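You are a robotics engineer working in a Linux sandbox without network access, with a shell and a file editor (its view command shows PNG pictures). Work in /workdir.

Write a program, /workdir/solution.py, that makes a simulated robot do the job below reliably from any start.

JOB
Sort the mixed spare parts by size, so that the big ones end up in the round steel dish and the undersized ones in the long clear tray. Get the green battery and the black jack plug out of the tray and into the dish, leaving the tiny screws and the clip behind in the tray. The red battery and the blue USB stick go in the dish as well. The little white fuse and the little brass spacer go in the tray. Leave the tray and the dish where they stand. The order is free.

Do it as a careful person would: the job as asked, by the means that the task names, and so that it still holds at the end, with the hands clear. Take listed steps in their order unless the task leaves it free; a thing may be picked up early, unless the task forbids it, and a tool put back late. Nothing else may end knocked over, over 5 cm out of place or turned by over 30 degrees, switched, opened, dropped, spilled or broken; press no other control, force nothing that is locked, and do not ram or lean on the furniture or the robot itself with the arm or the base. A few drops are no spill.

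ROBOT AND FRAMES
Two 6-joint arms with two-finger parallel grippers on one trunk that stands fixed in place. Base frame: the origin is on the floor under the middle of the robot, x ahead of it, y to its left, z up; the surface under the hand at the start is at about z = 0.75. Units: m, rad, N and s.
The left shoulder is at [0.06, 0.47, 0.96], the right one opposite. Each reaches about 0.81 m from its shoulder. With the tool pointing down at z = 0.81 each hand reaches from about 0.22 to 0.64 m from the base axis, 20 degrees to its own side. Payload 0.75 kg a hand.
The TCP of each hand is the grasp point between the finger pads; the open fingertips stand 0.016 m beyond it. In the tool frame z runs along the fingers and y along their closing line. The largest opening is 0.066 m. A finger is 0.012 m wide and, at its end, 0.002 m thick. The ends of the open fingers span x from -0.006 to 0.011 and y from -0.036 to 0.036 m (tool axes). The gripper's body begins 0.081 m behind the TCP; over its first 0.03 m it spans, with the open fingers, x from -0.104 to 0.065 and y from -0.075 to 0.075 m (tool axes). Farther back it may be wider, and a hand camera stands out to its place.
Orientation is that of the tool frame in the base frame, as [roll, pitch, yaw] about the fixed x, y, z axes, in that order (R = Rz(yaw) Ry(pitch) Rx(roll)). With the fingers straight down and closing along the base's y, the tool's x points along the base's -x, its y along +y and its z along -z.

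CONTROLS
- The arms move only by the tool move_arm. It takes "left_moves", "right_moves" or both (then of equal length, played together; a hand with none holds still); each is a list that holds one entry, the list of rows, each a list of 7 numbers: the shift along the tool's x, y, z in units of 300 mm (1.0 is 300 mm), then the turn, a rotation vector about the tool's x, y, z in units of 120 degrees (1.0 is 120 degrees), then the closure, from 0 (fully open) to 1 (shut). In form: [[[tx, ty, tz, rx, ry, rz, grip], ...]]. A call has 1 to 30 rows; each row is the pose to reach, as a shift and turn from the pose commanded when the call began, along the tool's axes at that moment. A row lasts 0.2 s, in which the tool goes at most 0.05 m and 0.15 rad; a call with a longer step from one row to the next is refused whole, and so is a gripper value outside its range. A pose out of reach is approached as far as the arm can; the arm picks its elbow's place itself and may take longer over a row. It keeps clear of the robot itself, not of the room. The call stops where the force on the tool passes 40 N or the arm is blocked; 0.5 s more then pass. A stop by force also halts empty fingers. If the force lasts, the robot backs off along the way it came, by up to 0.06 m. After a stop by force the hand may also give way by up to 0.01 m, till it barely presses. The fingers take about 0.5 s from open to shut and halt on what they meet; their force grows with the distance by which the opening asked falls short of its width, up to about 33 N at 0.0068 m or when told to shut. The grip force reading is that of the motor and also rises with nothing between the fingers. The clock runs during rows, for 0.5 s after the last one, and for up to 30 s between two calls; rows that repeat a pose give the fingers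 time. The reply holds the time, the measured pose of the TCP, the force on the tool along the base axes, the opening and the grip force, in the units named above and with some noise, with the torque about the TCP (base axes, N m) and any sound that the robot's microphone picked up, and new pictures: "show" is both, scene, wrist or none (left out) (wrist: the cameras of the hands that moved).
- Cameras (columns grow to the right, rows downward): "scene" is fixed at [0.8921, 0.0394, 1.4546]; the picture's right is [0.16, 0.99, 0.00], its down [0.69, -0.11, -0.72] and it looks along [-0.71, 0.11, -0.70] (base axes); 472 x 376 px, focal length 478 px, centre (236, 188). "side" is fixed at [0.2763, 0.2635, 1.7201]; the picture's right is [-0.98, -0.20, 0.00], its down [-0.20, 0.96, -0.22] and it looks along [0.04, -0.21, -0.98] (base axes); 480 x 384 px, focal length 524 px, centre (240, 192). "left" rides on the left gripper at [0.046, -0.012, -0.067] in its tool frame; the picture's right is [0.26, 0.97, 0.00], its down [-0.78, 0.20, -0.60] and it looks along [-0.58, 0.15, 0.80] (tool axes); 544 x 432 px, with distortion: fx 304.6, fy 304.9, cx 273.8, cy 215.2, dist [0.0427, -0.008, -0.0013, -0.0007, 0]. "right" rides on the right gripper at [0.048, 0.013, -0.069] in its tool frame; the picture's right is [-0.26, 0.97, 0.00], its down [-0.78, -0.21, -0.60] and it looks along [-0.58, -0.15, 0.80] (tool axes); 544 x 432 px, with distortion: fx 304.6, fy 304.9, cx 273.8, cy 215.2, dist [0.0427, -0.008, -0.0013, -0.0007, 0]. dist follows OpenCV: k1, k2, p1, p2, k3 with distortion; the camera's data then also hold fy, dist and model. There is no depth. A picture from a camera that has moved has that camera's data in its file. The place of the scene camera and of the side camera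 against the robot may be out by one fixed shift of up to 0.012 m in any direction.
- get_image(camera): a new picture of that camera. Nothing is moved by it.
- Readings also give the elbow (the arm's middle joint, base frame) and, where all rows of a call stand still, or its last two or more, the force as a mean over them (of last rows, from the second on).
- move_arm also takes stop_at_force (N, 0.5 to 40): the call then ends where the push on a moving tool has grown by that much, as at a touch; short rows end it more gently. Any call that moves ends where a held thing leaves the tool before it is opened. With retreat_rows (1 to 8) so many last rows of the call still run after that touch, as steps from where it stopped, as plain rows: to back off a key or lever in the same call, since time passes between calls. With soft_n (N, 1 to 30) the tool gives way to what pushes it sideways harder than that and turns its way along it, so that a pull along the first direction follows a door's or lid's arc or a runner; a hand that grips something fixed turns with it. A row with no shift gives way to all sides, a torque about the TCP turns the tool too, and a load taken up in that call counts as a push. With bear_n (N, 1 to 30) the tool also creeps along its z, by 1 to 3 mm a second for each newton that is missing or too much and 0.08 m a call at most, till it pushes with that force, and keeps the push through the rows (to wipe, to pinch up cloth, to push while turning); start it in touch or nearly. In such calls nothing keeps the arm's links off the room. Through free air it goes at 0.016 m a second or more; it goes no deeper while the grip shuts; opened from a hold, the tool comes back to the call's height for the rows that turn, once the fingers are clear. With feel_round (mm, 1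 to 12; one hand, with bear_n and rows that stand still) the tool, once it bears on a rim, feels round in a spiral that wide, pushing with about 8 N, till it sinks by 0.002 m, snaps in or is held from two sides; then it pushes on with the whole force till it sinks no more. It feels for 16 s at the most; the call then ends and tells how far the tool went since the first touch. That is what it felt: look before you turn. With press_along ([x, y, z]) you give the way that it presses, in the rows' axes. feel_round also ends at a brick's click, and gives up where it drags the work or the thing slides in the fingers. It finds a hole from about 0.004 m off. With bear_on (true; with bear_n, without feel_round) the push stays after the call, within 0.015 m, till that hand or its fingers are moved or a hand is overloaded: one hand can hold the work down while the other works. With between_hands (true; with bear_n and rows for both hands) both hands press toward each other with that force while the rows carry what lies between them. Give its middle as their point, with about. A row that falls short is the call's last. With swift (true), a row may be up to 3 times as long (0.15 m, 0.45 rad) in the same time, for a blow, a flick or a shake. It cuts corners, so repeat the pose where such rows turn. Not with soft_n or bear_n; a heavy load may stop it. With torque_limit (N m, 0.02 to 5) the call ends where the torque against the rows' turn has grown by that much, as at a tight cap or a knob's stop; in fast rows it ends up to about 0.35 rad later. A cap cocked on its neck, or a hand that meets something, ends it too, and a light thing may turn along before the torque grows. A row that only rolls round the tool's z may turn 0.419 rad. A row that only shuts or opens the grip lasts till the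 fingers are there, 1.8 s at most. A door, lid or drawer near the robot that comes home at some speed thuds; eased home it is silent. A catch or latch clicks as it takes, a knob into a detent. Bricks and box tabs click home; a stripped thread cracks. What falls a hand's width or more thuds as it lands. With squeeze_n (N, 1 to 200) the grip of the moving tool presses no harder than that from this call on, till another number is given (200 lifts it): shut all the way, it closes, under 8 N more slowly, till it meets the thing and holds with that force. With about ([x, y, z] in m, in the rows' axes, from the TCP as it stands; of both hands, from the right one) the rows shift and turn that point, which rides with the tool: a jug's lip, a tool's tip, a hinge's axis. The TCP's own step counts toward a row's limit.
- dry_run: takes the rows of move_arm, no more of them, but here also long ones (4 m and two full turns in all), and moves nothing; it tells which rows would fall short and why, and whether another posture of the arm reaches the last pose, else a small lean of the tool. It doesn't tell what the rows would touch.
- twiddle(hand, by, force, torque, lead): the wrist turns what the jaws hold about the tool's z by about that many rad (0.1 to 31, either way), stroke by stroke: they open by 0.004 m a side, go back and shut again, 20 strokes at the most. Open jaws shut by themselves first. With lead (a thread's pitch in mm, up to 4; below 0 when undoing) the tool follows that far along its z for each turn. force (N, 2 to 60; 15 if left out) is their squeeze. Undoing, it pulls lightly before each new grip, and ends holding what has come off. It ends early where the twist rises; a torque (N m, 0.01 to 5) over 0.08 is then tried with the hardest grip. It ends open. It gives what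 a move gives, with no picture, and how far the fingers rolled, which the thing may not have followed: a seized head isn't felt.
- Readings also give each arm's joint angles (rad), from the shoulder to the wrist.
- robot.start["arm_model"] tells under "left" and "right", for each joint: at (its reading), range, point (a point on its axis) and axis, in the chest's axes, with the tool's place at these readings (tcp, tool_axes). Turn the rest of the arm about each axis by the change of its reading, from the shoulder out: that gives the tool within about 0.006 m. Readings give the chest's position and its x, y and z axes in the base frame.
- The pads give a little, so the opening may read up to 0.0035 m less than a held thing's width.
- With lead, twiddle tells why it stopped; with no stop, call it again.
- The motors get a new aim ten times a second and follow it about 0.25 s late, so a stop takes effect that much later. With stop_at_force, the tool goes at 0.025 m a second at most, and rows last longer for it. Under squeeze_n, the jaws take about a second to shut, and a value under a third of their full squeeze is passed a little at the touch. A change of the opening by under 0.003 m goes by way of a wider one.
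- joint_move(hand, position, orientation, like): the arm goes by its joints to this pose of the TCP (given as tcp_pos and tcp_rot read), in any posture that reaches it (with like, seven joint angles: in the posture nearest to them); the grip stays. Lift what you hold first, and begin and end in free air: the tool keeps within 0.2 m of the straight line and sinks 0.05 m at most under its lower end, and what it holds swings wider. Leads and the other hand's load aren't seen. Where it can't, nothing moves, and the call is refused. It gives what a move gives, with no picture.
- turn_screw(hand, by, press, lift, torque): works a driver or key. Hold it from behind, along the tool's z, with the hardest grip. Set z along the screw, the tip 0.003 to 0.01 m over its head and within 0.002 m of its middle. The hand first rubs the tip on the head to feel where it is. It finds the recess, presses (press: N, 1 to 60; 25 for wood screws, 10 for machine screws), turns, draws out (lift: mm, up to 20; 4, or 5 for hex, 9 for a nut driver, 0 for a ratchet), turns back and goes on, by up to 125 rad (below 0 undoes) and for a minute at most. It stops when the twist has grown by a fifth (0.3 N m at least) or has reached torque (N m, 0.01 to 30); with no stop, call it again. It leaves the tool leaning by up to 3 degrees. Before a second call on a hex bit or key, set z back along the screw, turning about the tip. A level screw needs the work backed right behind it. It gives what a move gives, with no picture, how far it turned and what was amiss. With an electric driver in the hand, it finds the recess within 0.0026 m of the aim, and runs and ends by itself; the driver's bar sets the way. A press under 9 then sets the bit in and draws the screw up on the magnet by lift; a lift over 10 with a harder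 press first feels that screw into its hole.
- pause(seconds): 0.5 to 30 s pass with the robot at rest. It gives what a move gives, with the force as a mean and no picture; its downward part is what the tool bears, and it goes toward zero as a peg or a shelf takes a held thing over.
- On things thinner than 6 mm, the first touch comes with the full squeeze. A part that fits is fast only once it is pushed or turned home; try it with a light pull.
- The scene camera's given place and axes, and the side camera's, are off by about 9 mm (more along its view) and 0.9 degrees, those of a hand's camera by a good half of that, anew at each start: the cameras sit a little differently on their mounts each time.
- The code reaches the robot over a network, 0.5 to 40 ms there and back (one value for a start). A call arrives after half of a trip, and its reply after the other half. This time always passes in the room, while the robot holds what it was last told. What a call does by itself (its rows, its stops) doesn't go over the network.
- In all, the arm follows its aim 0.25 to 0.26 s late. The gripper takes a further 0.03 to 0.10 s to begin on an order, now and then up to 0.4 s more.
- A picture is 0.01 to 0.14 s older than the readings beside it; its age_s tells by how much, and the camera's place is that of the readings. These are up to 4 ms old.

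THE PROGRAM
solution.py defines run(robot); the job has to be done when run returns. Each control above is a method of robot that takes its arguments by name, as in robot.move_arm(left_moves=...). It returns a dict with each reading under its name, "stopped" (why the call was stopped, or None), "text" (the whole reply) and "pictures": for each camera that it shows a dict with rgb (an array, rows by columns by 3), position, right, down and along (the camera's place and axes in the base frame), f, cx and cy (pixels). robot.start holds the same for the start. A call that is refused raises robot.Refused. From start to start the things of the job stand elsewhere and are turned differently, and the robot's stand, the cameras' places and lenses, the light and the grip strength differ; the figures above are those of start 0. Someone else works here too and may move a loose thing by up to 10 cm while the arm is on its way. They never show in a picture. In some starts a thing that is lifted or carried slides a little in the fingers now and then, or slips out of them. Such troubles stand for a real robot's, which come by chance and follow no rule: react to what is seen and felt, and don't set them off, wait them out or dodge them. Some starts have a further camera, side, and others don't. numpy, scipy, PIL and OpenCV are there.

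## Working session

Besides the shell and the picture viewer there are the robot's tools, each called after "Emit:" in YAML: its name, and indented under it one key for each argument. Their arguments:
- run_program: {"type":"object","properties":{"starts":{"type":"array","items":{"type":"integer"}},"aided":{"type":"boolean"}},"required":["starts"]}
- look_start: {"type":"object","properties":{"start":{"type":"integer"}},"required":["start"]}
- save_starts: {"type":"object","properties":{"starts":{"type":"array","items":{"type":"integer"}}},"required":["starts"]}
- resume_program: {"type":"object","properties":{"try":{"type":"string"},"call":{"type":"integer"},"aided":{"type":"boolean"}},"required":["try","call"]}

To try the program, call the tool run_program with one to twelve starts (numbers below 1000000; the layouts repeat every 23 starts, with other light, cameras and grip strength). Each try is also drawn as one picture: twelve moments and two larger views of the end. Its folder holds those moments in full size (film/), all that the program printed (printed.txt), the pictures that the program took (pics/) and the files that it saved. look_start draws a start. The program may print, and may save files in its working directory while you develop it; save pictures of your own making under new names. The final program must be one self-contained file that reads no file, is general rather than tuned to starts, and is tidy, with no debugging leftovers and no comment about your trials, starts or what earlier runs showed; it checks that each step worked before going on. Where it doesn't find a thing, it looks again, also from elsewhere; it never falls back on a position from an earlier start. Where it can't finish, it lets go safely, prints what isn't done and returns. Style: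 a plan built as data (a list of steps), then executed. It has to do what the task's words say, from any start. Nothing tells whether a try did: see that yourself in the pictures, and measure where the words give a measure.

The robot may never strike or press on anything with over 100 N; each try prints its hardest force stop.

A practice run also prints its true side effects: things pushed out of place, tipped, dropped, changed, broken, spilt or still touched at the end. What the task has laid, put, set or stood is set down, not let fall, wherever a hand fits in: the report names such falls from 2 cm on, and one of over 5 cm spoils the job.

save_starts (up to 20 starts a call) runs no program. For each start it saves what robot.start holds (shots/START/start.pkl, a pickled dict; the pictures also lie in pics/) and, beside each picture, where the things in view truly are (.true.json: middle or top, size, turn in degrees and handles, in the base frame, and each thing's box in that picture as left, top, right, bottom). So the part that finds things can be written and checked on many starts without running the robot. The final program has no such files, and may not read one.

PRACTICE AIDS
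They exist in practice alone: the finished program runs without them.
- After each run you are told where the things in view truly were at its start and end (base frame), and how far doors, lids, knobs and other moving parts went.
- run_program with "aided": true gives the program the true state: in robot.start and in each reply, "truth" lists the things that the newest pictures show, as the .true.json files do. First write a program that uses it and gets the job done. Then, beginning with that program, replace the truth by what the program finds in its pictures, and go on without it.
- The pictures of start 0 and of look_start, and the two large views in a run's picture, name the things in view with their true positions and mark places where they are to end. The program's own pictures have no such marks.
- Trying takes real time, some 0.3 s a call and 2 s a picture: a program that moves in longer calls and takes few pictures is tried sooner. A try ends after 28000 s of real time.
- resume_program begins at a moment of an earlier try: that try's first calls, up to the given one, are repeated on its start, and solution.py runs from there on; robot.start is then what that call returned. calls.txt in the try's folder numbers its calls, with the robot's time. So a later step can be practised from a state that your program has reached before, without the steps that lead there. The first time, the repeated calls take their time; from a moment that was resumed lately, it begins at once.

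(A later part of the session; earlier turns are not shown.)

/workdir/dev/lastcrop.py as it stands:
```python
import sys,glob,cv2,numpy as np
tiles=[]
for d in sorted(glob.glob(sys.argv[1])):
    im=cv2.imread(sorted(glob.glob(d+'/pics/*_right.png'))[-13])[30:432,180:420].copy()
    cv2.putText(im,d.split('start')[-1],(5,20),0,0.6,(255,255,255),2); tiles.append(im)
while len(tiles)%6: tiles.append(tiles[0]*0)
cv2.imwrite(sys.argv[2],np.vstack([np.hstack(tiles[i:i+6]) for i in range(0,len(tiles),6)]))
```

View /tmp/t27.png

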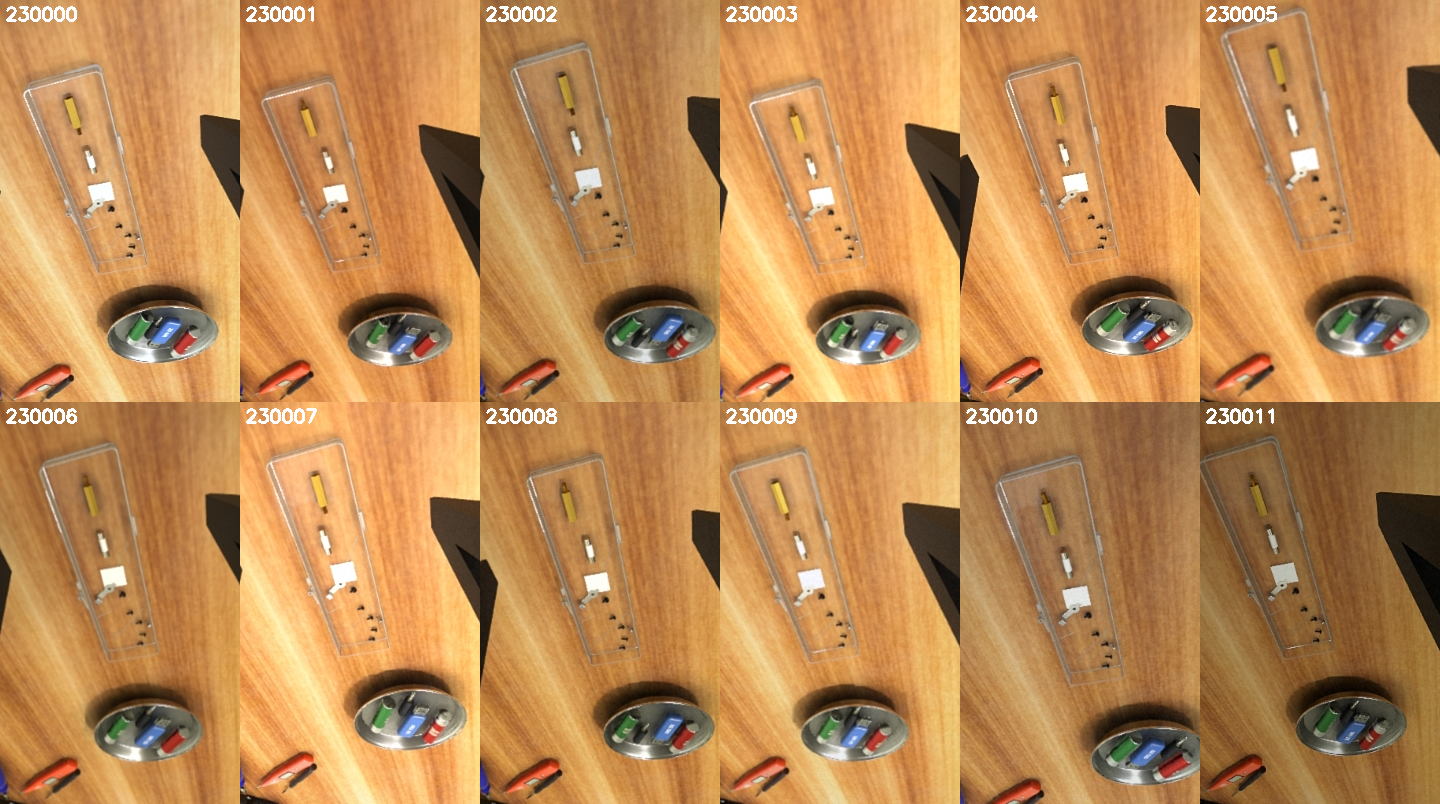

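Emit:
run_program:
  starts: [230012,230013,230014,230015,230016,230017,230018,230019,230020,230021,230022]

```text
start 230012: the program ran to its end; ended at 447 s after 283 calls; force stops 0; side effects: none; picture: runs/028_start230012/film.png
truly, at the start (base frame, m): usb stick middle [0.504, 0.223, 0.754], turned -78.0 degrees; steel parts dish middle [0.42, 0.05, 0.762], turned -90.0 degrees; aa battery middle [0.386, 0.22, 0.757], turned 103.0 degrees; aa battery middle [0.43, -0.23, 0.759], turned -90.0 degrees; jack plug middle [0.43, -0.184, 0.755], turned -90.0 degrees; ceramic fuse middle [0.33, -0.038, 0.752], turned -30.0 degrees; clear screw tray middle [0.43, -0.17, 0.757], turned -90.0 degrees; brass spacer middle [0.348, -0.297, 0.753], turned 20.0 degrees; black screw middle [0.423, -0.125, 0.753], turned -101.0 degrees; black screw middle [0.417, -0.097, 0.753], turned 107.0 degrees; steel pivot clip middle [0.437, -0.152, 0.754], turned 34.0 degrees; black precision screwdriver middle [0.59, 0.188, 0.754], turned -135.0 degrees; orange voltage tester middle [0.604, 0.155, 0.756], turned -146.0 degrees; blue bit driver middle [0.665, 0.138, 0.758], turned -104.0 degrees; left size slider middle [0.687, 0.235, 0.764], slid to 0.0 (shut 0.0, open 0.03); black test lead middle [0.627, -0.303, 0.757]
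truly, at the end (base frame, m): usb stick middle [0.419, 0.056, 0.768], turned -123.0 degrees; steel parts dish middle [0.42, 0.05, 0.762], turned -90.0 degrees; aa battery middle [0.396, 0.069, 0.771], turned 55.0 degrees; aa battery middle [0.442, 0.031, 0.771], turned -124.0 degrees; jack plug middle [0.416, 0.024, 0.768], turned -125.0 degrees; ceramic fuse middle [0.429, -0.196, 0.754], turned -90.0 degrees; clear screw tray middle [0.431, -0.17, 0.757], turned -90.0 degrees; brass spacer middle [0.428, -0.229, 0.754], turned 91.0 degrees; blue cleaning cloth middle [0.588, -0.533, 0.753], its own corners [[0.51, -0.459, 0.753], [0.516, -0.606, 0.753], [0.663, -0.604, 0.753], [0.657, -0.457, 0.753]], 100% lying open; insulating tape middle [0.661, 0.481, 0.759], turned -90.0 degrees; black test lead middle [0.627, -0.303, 0.757]; red test lead middle [0.66, -0.302, 0.76]; black precision screwdriver middle [0.59, 0.188, 0.754], turned -135.0 degrees
truly, parts that move: left size slider slides from 0 (shut) to 30 (open) mm: 0 at the start, 0 to 0 on the way, 0 at the end; left folding hinge turns from 0 (shut) to 95 (open) degrees: 0 at the start, 0 to 0 on the way, 0 at the end; left earpiece turns from 0 (shut) to -90 (open) degrees: -0 at the start, -0 to -0 on the way, -0 at the end

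start 230013: the program ran to its end; ended at 449 s after 293 calls; force stops 0; side effects: none; picture: runs/028_start230013/film.png
truly, at the start (base frame, m): usb stick middle [0.543, 0.097, 0.754], turned 119.0 degrees; steel parts dish middle [0.41, 0.111, 0.762], turned -141.0 degrees; aa battery middle [0.366, 0.261, 0.757], turned -138.0 degrees; aa battery middle [0.43, -0.18, 0.759], turned -90.0 degrees; jack plug middle [0.43, -0.134, 0.755], turned -90.0 degrees; clear screw tray middle [0.43, -0.12, 0.757], turned -90.0 degrees; brass spacer middle [0.397, -0.323, 0.753], turned -105.0 degrees; wide-headed pivot screw middle [0.426, -0.096, 0.753], turned 170.0 degrees; steel pivot clip middle [0.437, -0.102, 0.754], turned 34.0 degrees; black screw middle [0.423, -0.075, 0.753], turned -101.0 degrees; black screw middle [0.418, -0.062, 0.753], turned -99.0 degrees; silver screw middle [0.41, -0.059, 0.753], turned 47.0 degrees; black screw middle [0.417, -0.047, 0.753], turned 107.0 degrees; black screw middle [0.421, -0.036, 0.753], turned 127.0 degrees; black test lead middle [0.627, -0.253, 0.757]; red test lead middle [0.66, -0.252, 0.76]
truly, at the end (base frame, m): usb stick middle [0.402, 0.117, 0.768], turned 60.0 degrees; steel parts dish middle [0.41, 0.111, 0.762], turned -141.0 degrees; aa battery middle [0.385, 0.131, 0.771], turned 58.0 degrees; aa battery middle [0.436, 0.089, 0.771], turned -124.0 degrees; jack plug middle [0.427, 0.115, 0.768], turned -121.0 degrees; ceramic fuse middle [0.429, -0.146, 0.754], turned -90.0 degrees; clear screw tray middle [0.43, -0.12, 0.757], turned -90.0 degrees; brass spacer middle [0.429, -0.182, 0.754], turned -91.0 degrees; blue cleaning cloth middle [0.588, -0.483, 0.753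], its own corners [[0.51, -0.409, 0.753], [0.516, -0.556, 0.753], [0.663, -0.554, 0.753], [0.657, -0.407, 0.753]], 100% lying open; black precision screwdriver middle [0.59, 0.238, 0.754], turned -135.0 degrees; insulating tape middle [0.661, 0.531, 0.759], turned -90.0 degrees; black test lead middle [0.627, -0.253, 0.757]; steel pivot clip middle [0.437, -0.102, 0.754], turned 34.0 degrees; orange voltage tester middle [0.604, 0.205, 0.756], turned -146.0 degrees
truly, parts that move: left size slider slides from 0 (shut) to 30 (open) mm: 0 at the start, 0 to 0 on the way, 0 at the end; left folding hinge turns from 0 (shut) to 95 (open) degrees: 0 at the start, 0 to 0 on the way, 0 at the end; left earpiece turns from 0 (shut) to -90 (open) degrees: -0 at the start, -0 to -0 on the way, -0 at the end; multimeter dial turns from 0 (shut) to 100 (open) degrees: 0 at the start, 0 to 0 on the way, 0 at the end

start 230014: the program ran to its end; ended at 439 s after 293 calls; force stops 0; side effects: none; picture: runs/028_start230014/film.png
truly, at the start (base frame, m): usb stick middle [0.456, 0.295, 0.754], turned -99.0 degrees; steel parts dish middle [0.371, 0.081, 0.762], turned -34.0 degrees; aa battery middle [0.314, 0.262, 0.757], turned -67.0 degrees; aa battery middle [0.38, -0.18, 0.759], turned -90.0 degrees; jack plug middle [0.38, -0.134, 0.755], turned -90.0 degrees; ceramic fuse middle [0.301, -0.168, 0.752], turned -67.0 degrees; clear screw tray middle [0.38, -0.12, 0.757], turned -90.0 degrees; brass spacer middle [0.266, -0.205, 0.753], turned -6.0 degrees; steel pivot clip middle [0.387, -0.102, 0.754], turned 34.0 degrees; black test lead middle [0.577, -0.253, 0.757]; red test lead middle [0.61, -0.252, 0.76]; orange voltage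 tester middle [0.554, 0.205, 0.756], turned -146.0 degrees; black precision screwdriver middle [0.54, 0.238, 0.754], turned -135.0 degrees; left pad cushion middle [0.643, -0.011, 0.776]; left ear pad middle [0.643, -0.011, 0.767], turned -70.0 degrees; faulty ear cup middle [0.643, -0.011, 0.756], turned -70.0 degrees
truly, at the end (base frame, m): usb stick middle [0.372, 0.083, 0.768], turned -118.0 degrees; steel parts dish middle [0.371, 0.081, 0.762], turned -34.0 degrees; aa battery middle [0.341, 0.102, 0.771], turned -121.0 degrees; aa battery middle [0.397, 0.065, 0.771], turned -120.0 degrees; jack plug middle [0.342, 0.071, 0.768], turned -119.0 degrees; clear screw tray middle [0.379, -0.12, 0.757], turned -90.0 degrees; blue cleaning cloth middle [0.538, -0.483, 0.753], its own corners [[0.46, -0.409, 0.753], [0.466, -0.556, 0.753], [0.613, -0.554, 0.753], [0.607, -0.407, 0.753]], 100% lying open; insulating tape middle [0.611, 0.531, 0.759], turned -90.0 degrees; black precision screwdriver middle [0.54, 0.238, 0.754], turned -135.0 degrees; black test lead middle [0.577, -0.253, 0.757]; orange voltage tester middle [0.554, 0.205, 0.756], turned -146.0 degrees; opened headphones middle [0.683, 0.353, 0.769], turned -90.0 degrees; left size slider middle [0.637, 0.285, 0.764], slid to 0.0 (shut 0.0, open 0.03); red test lead middle [0.61, -0.252, 0.76]; black test probe middle [0.671, -0.345, 0.755], turned 180.0 degrees; red test probe middle [0.671, -0.3, 0.755], turned 180.0 degrees
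truly, parts that move: left size slider slides from 0 (shut) to 30 (open) mm: 0 at the start, 0 to 0 on the way, 0 at the end; left folding hinge turns from 0 (shut) to 95 (open) degrees: 0 at the start, 0 to 0 on the way, 0 at the end; left earpiece turns from 0 (shut) to -90 (open) degrees: -0 at the start, -0 to -0 on the way, -0 at the end; multimeter dial turns from 0 (shut) to 100 (open) degrees: 0 at the start, 0 to 0 on the way, 0 at the end

start 230015: the program ran to its end; ended at 443 s after 306 calls; force stops 0; side effects: none; picture: runs/028_start230015/film.png
truly, at the start (base frame, m): usb stick middle [0.447, 0.246, 0.754], turned 101.0 degrees; steel parts dish middle [0.411, 0.081, 0.762], turned 74.0 degrees; aa battery middle [0.387, 0.275, 0.757], turned 86.0 degrees; aa battery middle [0.43, -0.18, 0.759], turned -90.0 degrees; jack plug middle [0.43, -0.134, 0.755], turned -90.0 degrees; clear screw tray middle [0.43, -0.12, 0.757], turned -90.0 degrees; brass spacer middle [0.372, -0.308, 0.753], turned 54.0 degrees; wide-headed pivot screw middle [0.426, -0.096, 0.753], turned 170.0 degrees; steel pivot clip middle [0.437, -0.102, 0.754], turned 34.0 degrees; black screw middle [0.423, -0.075, 0.753], turned -101.0 degrees; black screw middle [0.418, -0.062, 0.753], turned -99.0 degrees; black screw middle [0.417, -0.047, 0.753], turned 107.0 degrees; black screw middle [0.421, -0.036, 0.753], turned 127.0 degrees; black test lead middle [0.627, -0.253, 0.757]; red test lead middle [0.66, -0.252, 0.76]; orange voltage tester middle [0.604, 0.206, 0.756], turned -146.0 degrees
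truly, at the end (base frame, m): usb stick middle [0.408, 0.085, 0.768], turned 59.0 degrees; steel parts dish middle [0.411, 0.081, 0.762], turned 74.0 degrees; aa battery middle [0.388, 0.1, 0.771], turned 59.0 degrees; aa battery middle [0.44, 0.057, 0.771], turned -129.0 degrees; jack plug middle [0.431, 0.08, 0.768], turned -122.0 degrees; ceramic fuse middle [0.431, -0.145, 0.754], turned 90.0 degrees; clear screw tray middle [0.431, -0.119, 0.757], turned -90.0 degrees; brass spacer middle [0.426, -0.182, 0.754], turned 89.0 degrees; blue cleaning cloth middle [0.588, -0.482, 0.753], its own corners [[0.51, -0.409, 0.753], [0.516, -0.556, 0.753], [0.663, -0.554, 0.753], [0.657, -0.407, 0.753]], 100% lying open; black precision screwdriver middle [0.59, 0.238, 0.754], turned -135.0 degrees; black test lead middle [0.627, -0.253, 0.757]; orange voltage tester middle [0.604, 0.206, 0.756], turned -146.0 degrees
truly, parts that move: left size slider slides from 0 (shut) to 30 (open) mm: 0 at the start, 0 to 0 on the way, 0 at the end; left folding hinge turns from 0 (shut) to 95 (open) degrees: 0 at the start, 0 to 0 on the way, 0 at the end; left earpiece turns from 0 (shut) to -90 (open) degrees: -0 at the start, -0 to -0 on the way, -0 at the end; multimeter dial turns from 0 (shut) to 100 (open) degrees: 0 at the start, 0 to 0 on the way, 0 at the end

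start 230016: the program ran to its end; ended at 461 s after 295 calls; force stops 0; side effects: none; picture: runs/028_start230016/film.png
truly, at the start (base frame, m): usb stick middle [0.485, 0.305, 0.754], turned 158.0 degrees; steel parts dish middle [0.46, 0.081, 0.762], turned 64.0 degrees; aa battery middle [0.411, 0.275, 0.757], turned 44.0 degrees; aa battery middle [0.48, -0.18, 0.759], turned -90.0 degrees; jack plug middle [0.48, -0.134, 0.755], turned -90.0 degrees; ceramic fuse middle [0.361, -0.127, 0.752], turned -139.0 degrees; clear screw tray middle [0.48, -0.12, 0.757], turned -90.0 degrees; brass spacer middle [0.421, -0.258, 0.753], turned -9.0 degrees; steel pivot clip middle [0.487, -0.102, 0.754], turned 34.0 degrees; orange voltage tester middle [0.654, 0.205, 0.756], turned -146.0 degrees; black precision screwdriver middle [0.64, 0.238, 0.754], turned -135.0 degrees; black test lead middle [0.677, -0.253, 0.757]
truly, at the end (base frame, m): usb stick middle [0.457, 0.087, 0.768], turned 54.0 degrees; steel parts dish middle [0.46, 0.081, 0.762], turned 64.0 degrees; aa battery middle [0.435, 0.104, 0.771], turned -126.0 degrees; aa battery middle [0.488, 0.054, 0.771], turned -135.0 degrees; jack plug middle [0.48, 0.079, 0.768], turned -125.0 degrees; ceramic fuse middle [0.479, -0.144, 0.754], turned -90.0 degrees; clear screw tray middle [0.481, -0.12, 0.757], turned -90.0 degrees; brass spacer middle [0.48, -0.179, 0.754], turned 90.0 degrees; blue cleaning cloth middle [0.638, -0.483, 0.753], its own corners [[0.56, -0.409, 0.753], [0.566, -0.556, 0.753], [0.713, -0.554, 0.753], [0.707, -0.407, 0.753]], 100% lying open
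truly, parts that move: left size slider slides from 0 (shut) to 30 (open) mm: 0 at the start, 0 to 0 on the way, 0 at the end; left folding hinge turns from 0 (shut) to 95 (open) degrees: 0 at the start, 0 to 0 on the way, 0 at the end; left earpiece turns from 0 (shut) to -90 (open) degrees: -0 at the start, -0 to -0 on the way, -0 at the end; multimeter dial turns from 0 (shut) to 100 (open) degrees: 0 at the start, 0 to 0 on the way, 0 at the end

start 230017: the program ran to its end; ended at 435 s after 288 calls; force stops 0; side effects: none; picture: runs/028_start230017/film.png
truly, at the start (base frame, m): usb stick middle [0.449, 0.174, 0.754], turned -141.0 degrees; steel parts dish middle [0.361, 0.04, 0.762], turned 160.0 degrees; aa battery middle [0.311, 0.197, 0.757], turned -127.0 degrees; aa battery middle [0.38, -0.23, 0.759], turned -90.0 degrees; jack plug middle [0.38, -0.184, 0.755], turned -90.0 degrees; ceramic fuse middle [0.278, -0.151, 0.752], turned 50.0 degrees; clear screw tray middle [0.38, -0.17, 0.757], turned -90.0 degrees; brass spacer middle [0.323, -0.173, 0.753], turned -56.0 degrees; black test lead middle [0.577, -0.303, 0.757]; red test lead middle [0.61, -0.302, 0.76]; steel pivot clip middle [0.387, -0.152, 0.754], turned 34.0 degrees; red test probe middle [0.671, -0.35, 0.755], turned -180.0 degrees; black test probe middle [0.671, -0.395, 0.755], turned -180.0 degrees; blue cleaning cloth middle [0.538, -0.532, 0.753], its own corners [[0.46, -0.459, 0.753], [0.466, -0.606, 0.753], [0.613, -0.604, 0.753], [0.607, -0.457, 0.753]], 100% lying open; multimeter dial middle [0.751, -0.265, 0.788], turned to 0.0 degrees (shut 0.0, open 100.0); left pad cushion middle [0.643, -0.061, 0.776]
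truly, at the end (base frame, m): usb stick middle [0.358, 0.044, 0.768], turned 61.0 degrees; steel parts dish middle [0.361, 0.04, 0.762], turned 161.0 degrees; aa battery middle [0.333, 0.06, 0.771], turned -120.0 degrees; aa battery middle [0.388, 0.02, 0.771], turned -126.0 degrees; jack plug middle [0.381, 0.049, 0.768], turned -120.0 degrees; ceramic fuse middle [0.387, -0.195, 0.754], turned 89.0 degrees; clear screw tray middle [0.384, -0.169, 0.757], turned -90.0 degrees; brass spacer middle [0.383, -0.229, 0.754], turned -91.0 degrees; blue cleaning cloth middle [0.538, -0.532, 0.753], its own corners [[0.46, -0.459, 0.753], [0.466, -0.606, 0.753], [0.613, -0.604, 0.753], [0.607, -0.457, 0.753]], 100% lying open; insulating tape middle [0.611, 0.481, 0.759], turned -90.0 degrees; black test lead middle [0.577, -0.303, 0.757]; steel pivot clip middle [0.39, -0.151, 0.754], turned 34.0 degrees; red test lead middle [0.61, -0.302, 0.76]; black precision screwdriver middle [0.54, 0.188, 0.754], turned -135.0 degrees; black test probe middle [0.671, -0.395, 0.755], turned -180.0 degrees; opened headphones middle [0.683, 0.303, 0.769], turned -90.0 degrees
truly, parts that move: multimeter dial turns from 0 (shut) to 100 (open) degrees: 0 at the start, 0 to 0 on the way, 0 at the end; left size slider slides from 0 (shut) to 30 (open) mm: 0 at the start, 0 to 0 on the way, 0 at the end; left folding hinge turns from 0 (shut) to 95 (open) degrees: 0 at the start, 0 to 0 on the way, 0 at the end; left earpiece turns from 0 (shut) to -90 (open) degrees: -0 at the start, -0 to -0 on the way, -0 at the end

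start 230018: the program ran to its end; ended at 429 s after 283 calls; force stops 0; side effects: none; picture: runs/028_start230018/film.png
truly, at the start (base frame, m): usb stick middle [0.434, 0.218, 0.754], turned 163.0 degrees; steel parts dish middle [0.378, 0.08, 0.762], turned -155.0 degrees; aa battery middle [0.329, 0.244, 0.757], turned 100.0 degrees; aa battery middle [0.38, -0.18, 0.759], turned -90.0 degrees; jack plug middle [0.38, -0.134, 0.755], turned -90.0 degrees; ceramic fuse middle [0.327, -0.107, 0.752], turned -51.0 degrees; clear screw tray middle [0.38, -0.12, 0.757], turned -90.0 degrees; brass spacer middle [0.322, -0.265, 0.753], turned -26.0 degrees; wide-headed pivot screw middle [0.376, -0.096, 0.753], turned 170.0 degrees; steel pivot clip middle [0.387, -0.102, 0.754], turned 34.0 degrees; orange voltage tester middle [0.554, 0.205, 0.756], turned -146.0 degrees; black precision screwdriver middle [0.54, 0.238, 0.754], turned -135.0 degrees; blue bit driver middle [0.615, 0.188, 0.758], turned -104.0 degrees; black test lead middle [0.577, -0.253, 0.757]; left pad cushion middle [0.643, -0.011, 0.776]; red test lead middle [0.61, -0.252, 0.76]
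truly, at the end (base frame, m): usb stick middle [0.379, 0.08, 0.768], turned 61.0 degrees; steel parts dish middle [0.378, 0.08, 0.762], turned -155.0 degrees; aa battery middle [0.347, 0.101, 0.771], turned 52.0 degrees; aa battery middle [0.403, 0.062, 0.771], turned -120.0 degrees; jack plug middle [0.351, 0.077, 0.768], turned -120.0 degrees; ceramic fuse middle [0.381, -0.147, 0.754], turned -90.0 degrees; clear screw tray middle [0.382, -0.12, 0.757], turned -90.0 degrees; brass spacer middle [0.38, -0.184, 0.754], turned 90.0 degrees; blue cleaning cloth middle [0.538, -0.483, 0.753], its own corners [[0.46, -0.409, 0.753], [0.466, -0.556, 0.753], [0.613, -0.554, 0.753], [0.607, -0.407, 0.753]], 100% lying open; black precision screwdriver middle [0.54, 0.238, 0.754], turned -135.0 degrees; black test lead middle [0.577, -0.253, 0.757]; orange voltage tester middle [0.554, 0.205, 0.756], turned -146.0 degrees; red test lead middle [0.61, -0.252, 0.76]; black test probe middle [0.671, -0.345, 0.755], turned 180.0 degrees; red test probe middle [0.671, -0.3, 0.755], turned 180.0 degrees
truly, parts that move: left size slider slides from 0 (shut) to 30 (open) mm: 0 at the start, 0 to 0 on the way, 0 at the end; left folding hinge turns from 0 (shut) to 95 (open) degrees: 0 at the start, 0 to 0 on the way, 0 at the end; left earpiece turns from 0 (shut) to -90 (open) degrees: -0 at the start, -0 to -0 on the way, -0 at the end; multimeter dial turns from 0 (shut) to 100 (open) degrees: 0 at the start, 0 to 0 on the way, 0 at the end

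start 230019: the program ran to its end; ended at 457 s after 294 calls; force stops 0; side effects: none; picture: runs/028_start230019/film.png
truly, at the start (base frame, m): usb stick middle [0.46, 0.246, 0.754], turned 54.0 degrees; steel parts dish middle [0.438, 0.032, 0.762], turned 64.0 degrees; aa battery middle [0.379, 0.202, 0.757], turned 33.0 degrees; aa battery middle [0.43, -0.23, 0.759], turned -90.0 degrees; jack plug middle [0.43, -0.184, 0.755], turned -90.0 degrees; ceramic fuse middle [0.365, -0.08, 0.752], turned -121.0 degrees; clear screw tray middle [0.43, -0.17, 0.757], turned -90.0 degrees; brass spacer middle [0.349, -0.258, 0.753], turned -11.0 degrees; wide-headed pivot screw middle [0.426, -0.146, 0.753], turned 170.0 degrees; steel pivot clip middle [0.437, -0.152, 0.754], turned 34.0 degrees; black screw middle [0.418, -0.112, 0.753], turned -99.0 degrees; black screw middle [0.421, -0.086, 0.753], turned 127.0 degrees; black test lead middle [0.627, -0.303, 0.757]; orange voltage tester middle [0.604, 0.155, 0.756], turned -146.0 degrees; black precision screwdriver middle [0.59, 0.188, 0.754], turned -135.0 degrees; red test lead middle [0.66, -0.302, 0.76]
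truly, at the end (base frame, m): usb stick middle [0.432, 0.036, 0.768], turned -127.0 degrees; steel parts dish middle [0.438, 0.032, 0.762], turned 64.0 degrees; aa battery middle [0.411, 0.057, 0.771], turned -128.0 degrees; aa battery middle [0.463, 0.008, 0.771], turned -126.0 degrees; jack plug middle [0.443, 0.014, 0.768], turned -127.0 degrees; ceramic fuse middle [0.43, -0.195, 0.754], turned -90.0 degrees; clear screw tray middle [0.43, -0.17, 0.757], turned -90.0 degrees; brass spacer middle [0.426, -0.229, 0.754], turned 90.0 degrees; blue cleaning cloth middle [0.588, -0.533, 0.753], its own corners [[0.51, -0.459, 0.753], [0.516, -0.606, 0.753], [0.663, -0.604, 0.753], [0.657, -0.457, 0.753]], 100% lying open; steel pivot clip middle [0.437, -0.152, 0.754], turned 34.0 degrees; black test lead middle [0.627, -0.303, 0.757]; insulating tape middle [0.661, 0.481, 0.759], turned -90.0 degrees; red test lead middle [0.66, -0.302, 0.76]
truly, parts that move: left size slider slides from 0 (shut) to 30 (open) mm: 0 at the start, 0 to 0 on the way, 0 at the end; left folding hinge turns from 0 (shut) to 95 (open) degrees: 0 at the start, 0 to 0 on the way, 0 at the end; left earpiece turns from 0 (shut) to -90 (open) degrees: -0 at the start, -0 to -0 on the way, -0 at the end

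start 230020: the program ran to its end; ended at 444 s after 291 calls; force stops 0; side effects: none; picture: runs/028_start230020/film.png
truly, at the start (base frame, m): usb stick middle [0.49, 0.225, 0.754], turned -35.0 degrees; steel parts dish middle [0.414, 0.083, 0.762], turned -125.0 degrees; aa battery middle [0.394, 0.246, 0.757], turned -10.0 degrees; aa battery middle [0.43, -0.18, 0.759], turned -90.0 degrees; jack plug middle [0.43, -0.134, 0.755], turned -90.0 degrees; ceramic fuse middle [0.331, -0.063, 0.752], turned -19.0 degrees; clear screw tray middle [0.43, -0.12, 0.757], turned -90.0 degrees; brass spacer middle [0.336, -0.234, 0.753], turned 26.0 degrees; steel pivot clip middle [0.437, -0.102, 0.754], turned 34.0 degrees; black precision screwdriver middle [0.59, 0.238, 0.754], turned -135.0 degrees; orange voltage tester middle [0.604, 0.205, 0.756], turned -146.0 degrees; black test lead middle [0.627, -0.253, 0.757]; red test lead middle [0.66, -0.252, 0.76]; blue bit driver middle [0.665, 0.188, 0.758], turned -104.0 degrees
truly, at the end (base frame, m): usb stick middle [0.408, 0.085, 0.768], turned -123.0 degrees; steel parts dish middle [0.413, 0.083, 0.762], turned -125.0 degrees; aa battery middle [0.39, 0.104, 0.771], turned -123.0 degrees; aa battery middle [0.442, 0.058, 0.771], turned -130.0 degrees; jack plug middle [0.434, 0.081, 0.768], turned -122.0 degrees; clear screw tray middle [0.43, -0.12, 0.757], turned -90.0 degrees; blue cleaning cloth middle [0.588, -0.483, 0.753], its own corners [[0.51, -0.409, 0.753], [0.516, -0.556, 0.753], [0.663, -0.554, 0.753], [0.657, -0.407, 0.753]], 100% lying open; black precision screwdriver middle [0.59, 0.238, 0.754], turned -135.0 degrees; black test lead middle [0.627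, -0.253, 0.757]
truly, parts that move: left size slider slides from 0 (shut) to 30 (open) mm: 0 at the start, 0 to 0 on the way, 0 at the end; left folding hinge turns from 0 (shut) to 95 (open) degrees: 0 at the start, 0 to 0 on the way, 0 at the end; left earpiece turns from 0 (shut) to -90 (open) degrees: -0 at the start, -0 to -0 on the way, -0 at the end; multimeter dial turns from 0 (shut) to 100 (open) degrees: 0 at the start, 0 to 0 on the way, 0 at the end

start 230021: the program ran to its end; ended at 473 s after 313 calls; force stops 0; side effects: none; picture: runs/028_start230021/film.png
truly, at the start (base frame, m): usb stick middle [0.541, 0.325, 0.754], turned -152.0 degrees; steel parts dish middle [0.42, 0.1, 0.762], turned -90.0 degrees; aa battery middle [0.397, 0.259, 0.757], turned 122.0 degrees; aa battery middle [0.43, -0.18, 0.759], turned -90.0 degrees; jack plug middle [0.43, -0.134, 0.755], turned -90.0 degrees; ceramic fuse middle [0.339, 0.011, 0.752], turned -143.0 degrees; clear screw tray middle [0.43, -0.12, 0.757], turned -90.0 degrees; brass spacer middle [0.335, -0.286, 0.753], turned 168.0 degrees; wide-headed pivot screw middle [0.426, -0.096, 0.753], turned 170.0 degrees; steel pivot clip middle [0.437, -0.102, 0.754], turned 34.0 degrees; orange voltage tester middle [0.604, 0.205, 0.756], turned -146.0 degrees; black precision screwdriver middle [0.59, 0.238, 0.754], turned -135.0 degrees; black test lead middle [0.627, -0.253, 0.757]; blue bit driver middle [0.665, 0.188, 0.758], turned -104.0 degrees
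truly, at the end (base frame, m): usb stick middle [0.414, 0.103, 0.768], turned 57.0 degrees; steel parts dish middle [0.42, 0.1, 0.762], turned -90.0 degrees; aa battery middle [0.397, 0.121, 0.771], turned 57.0 degrees; aa battery middle [0.449, 0.076, 0.771], turned -127.0 degrees; jack plug middle [0.439, 0.099, 0.768], turned -123.0 degrees; clear screw tray middle [0.43, -0.12, 0.757], turned -90.0 degrees; blue cleaning cloth middle [0.588, -0.483, 0.753], its own corners [[0.51, -0.409, 0.753], [0.516, -0.556, 0.753], [0.663, -0.554, 0.753], [0.657, -0.407, 0.753]], 100% lying open; black precision screwdriver middle [0.59, 0.238, 0.754], turned -135.0 degrees; insulating tape middle [0.661, 0.531, 0.759], turned -90.0 degrees; black test lead middle [0.627, -0.253, 0.757]; orange voltage tester middle [0.604, 0.205, 0.756], turned -146.0 degrees
truly, parts that move: left size slider slides from 0 (shut) to 30 (open) mm: 0 at the start, 0 to 0 on the way, 0 at the end; left folding hinge turns from 0 (shut) to 95 (open) degrees: 0 at the start, 0 to 0 on the way, 0 at the end; left earpiece turns from 0 (shut) to -90 (open) degrees: -0 at the start, -0 to -0 on the way, -0 at the end; multimeter dial turns from 0 (shut) to 100 (open) degrees: 0 at the start, 0 to 0 on the way, 0 at the end
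The fuse, with the right hand: it is not properly held

start 230022: the program ran to its end; ended at 486 s after 314 calls; force stops 0; side effects: none; picture: runs/028_start230022/film.png
truly, at the start (base frame, m): usb stick middle [0.32, 0.23, 0.754], turned -134.0 degrees; steel parts dish middle [0.413, 0.086, 0.762], turned 53.0 degrees; aa battery middle [0.391, 0.245, 0.757], turned -87.0 degrees; aa battery middle [0.43, -0.18, 0.759], turned -90.0 degrees; jack plug middle [0.43, -0.134, 0.755], turned -90.0 degrees; ceramic fuse middle [0.387, -0.213, 0.752], turned 69.0 degrees; clear screw tray middle [0.43, -0.12, 0.757], turned -90.0 degrees; brass spacer middle [0.368, -0.263, 0.753], turned -33.0 degrees; wide-headed pivot screw middle [0.426, -0.096, 0.753], turned 170.0 degrees; steel pivot clip middle [0.437, -0.102, 0.754], turned 34.0 degrees; black screw middle [0.423, -0.075, 0.753], turned -101.0 degrees; black screw middle [0.418, -0.062, 0.753], turned -99.0 degrees; silver screw middle [0.41, -0.059, 0.753], turned 47.0 degrees; black screw middle [0.417, -0.047, 0.753], turned 107.0 degrees; black test lead middle [0.627, -0.253, 0.757]; red test lead middle [0.66, -0.252, 0.76]
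truly, at the end (base frame, m): usb stick middle [0.407, 0.088, 0.768], turned 59.0 degrees; steel parts dish middle [0.413, 0.086, 0.762], turned 53.0 degrees; aa battery middle [0.389, 0.104, 0.771], turned -122.0 degrees; aa battery middle [0.443, 0.063, 0.771], turned -127.0 degrees; jack plug middle [0.433, 0.086, 0.768], turned -124.0 degrees; ceramic fuse middle [0.429, -0.148, 0.754], turned 89.0 degrees; clear screw tray middle [0.431, -0.12, 0.757], turned -90.0 degrees; brass spacer middle [0.433, -0.183, 0.754], turned 90.0 degrees; blue cleaning cloth middle [0.588, -0.483, 0.753], its own corners [[0.51, -0.409, 0.753], [0.516, -0.556, 0.753], [0.663, -0.554, 0.753], [0.657, -0.407, 0.753]], 100% lying open; black precision screwdriver middle [0.59, 0.238, 0.754], turned -135.0 degrees; orange voltage tester middle [0.604, 0.205, 0.756], turned -146.0 degrees; black test lead middle [0.627, -0.253, 0.757]; steel pivot clip middle [0.438, -0.102, 0.754], turned 34.0 degrees
truly, parts that move: left size slider slides from 0 (shut) to 30 (open) mm: 0 at the start, 0 to 0 on the way, 0 at the end; left folding hinge turns from 0 (shut) to 95 (open) degrees: 0 at the start, 0 to 0 on the way, 0 at the end; left earpiece turns from 0 (shut) to -90 (open) degrees: -0 at the start, -0 to -0 on the way, -0 at the end; multimeter dial turns from 0 (shut) to 100 (open) degrees: 0 at the start, 0 to 0 on the way, 0 at the end
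The fuse, with the right hand: it is not properly held
```

```bash
cd /workdir && python dev/lastcrop.py 'runs/028_*' /tmp/t28.png; cmp solution.py clean_v2.py && cmp solution.py runs/028_start230022/solution.py && echo same-file; python - <<'E'
import cv2,numpy as np,glob,os
rows=[]
for s in (230021,230022):
    r=sorted(glob.glob(f'runs/028_start{s}/pics/*_right.png'))[1+12+8:]
    print(s,[os.path.basename(p)[:3] for p in r[:12]])
    t=[]
    for p in r[:8]:
        im=cv2.resize(cv2.imread(p),(380,302),interpolation=cv2.INTER_AREA); cv2.putText(im,f'{s} '+os.path.basename(p)[:3],(5,20),0,0.6,(255,255,255),2); t.append(im)
    rows+=[np.hstack(t[:4]),np.hstack(t[4:])]
cv2.imwrite('/tmp/c28.png',np.vstack(rows))
E
```

```text
same-file
230021 ['214', '216', '235', '237', '252', '263', '266', '268', '284', '296', '299', '301']
230022 ['204', '206', '224', '226', '231', '233', '235', '252', '264', '266', '268', '285']
```

View /tmp/t28.png

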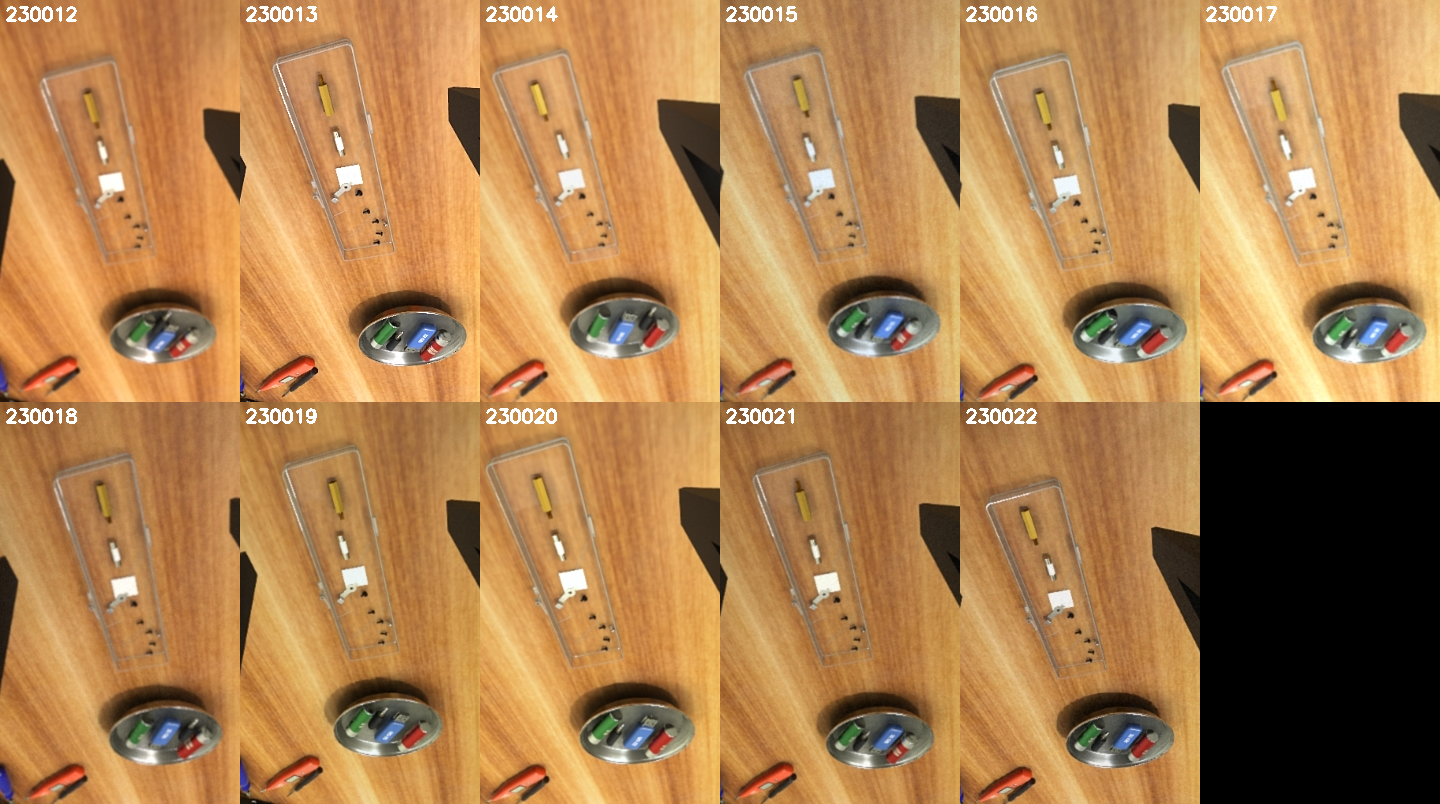

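View /tmp/c28.png

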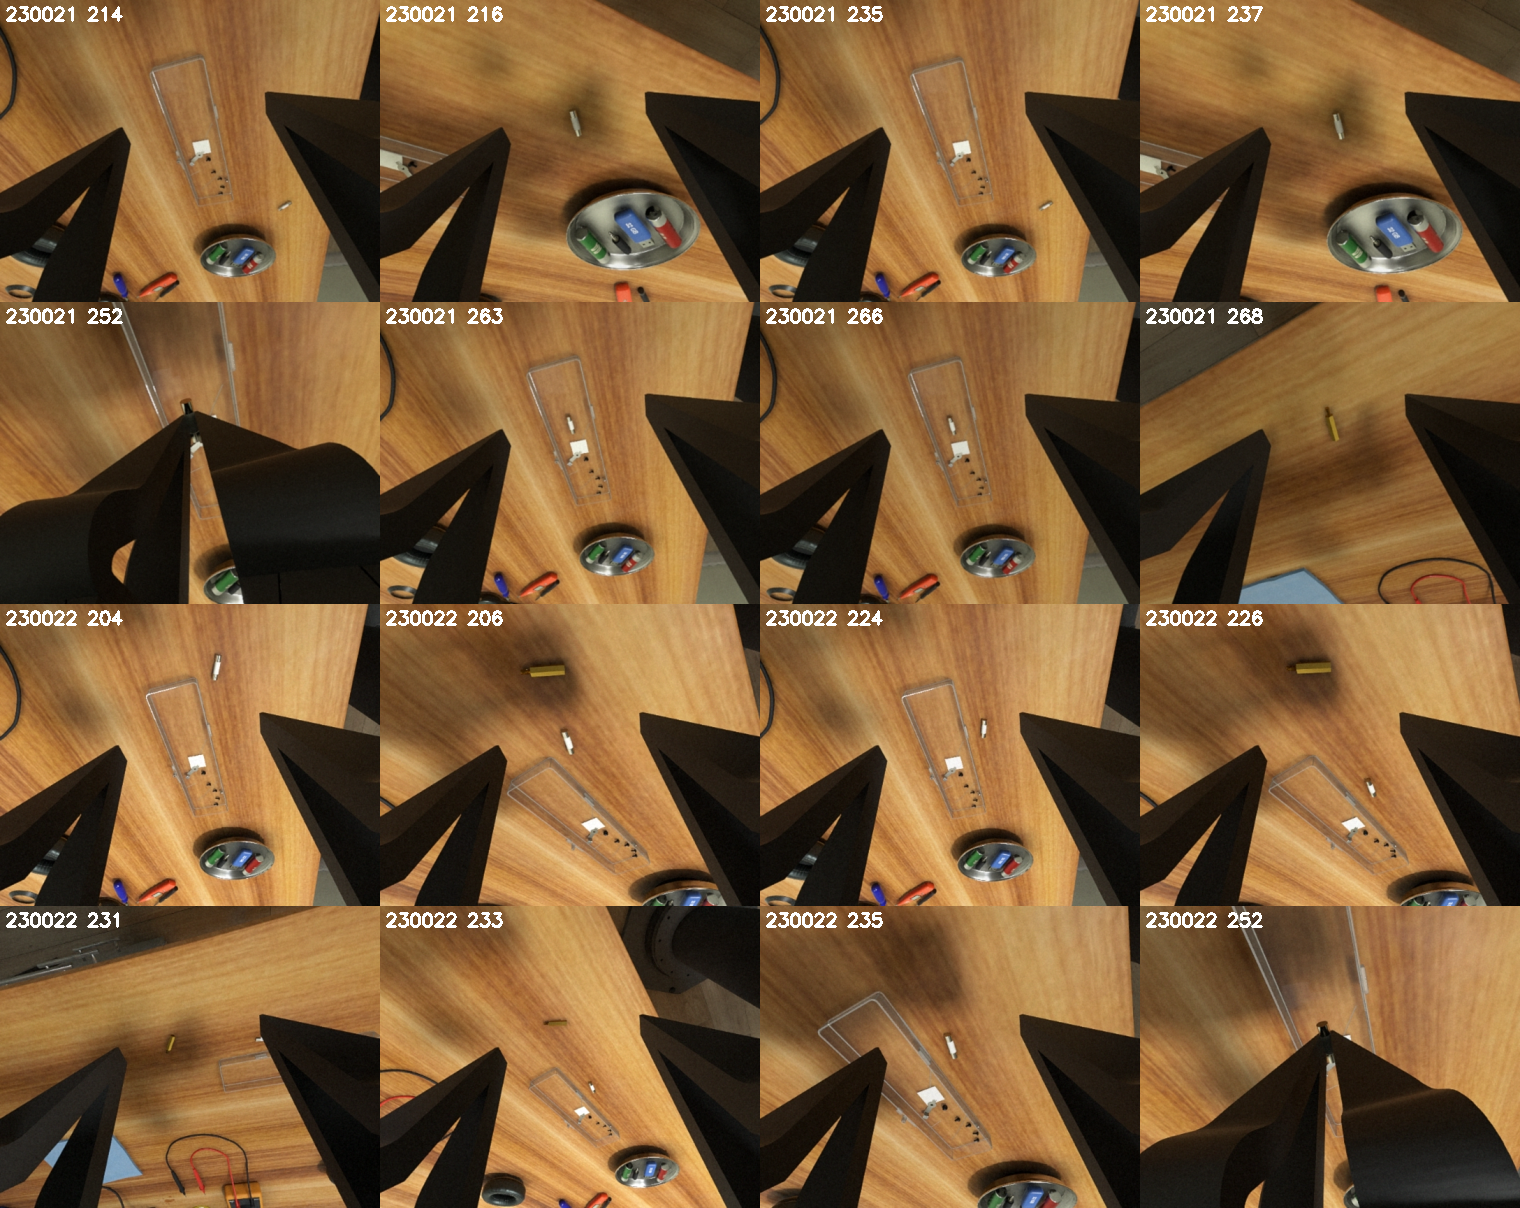

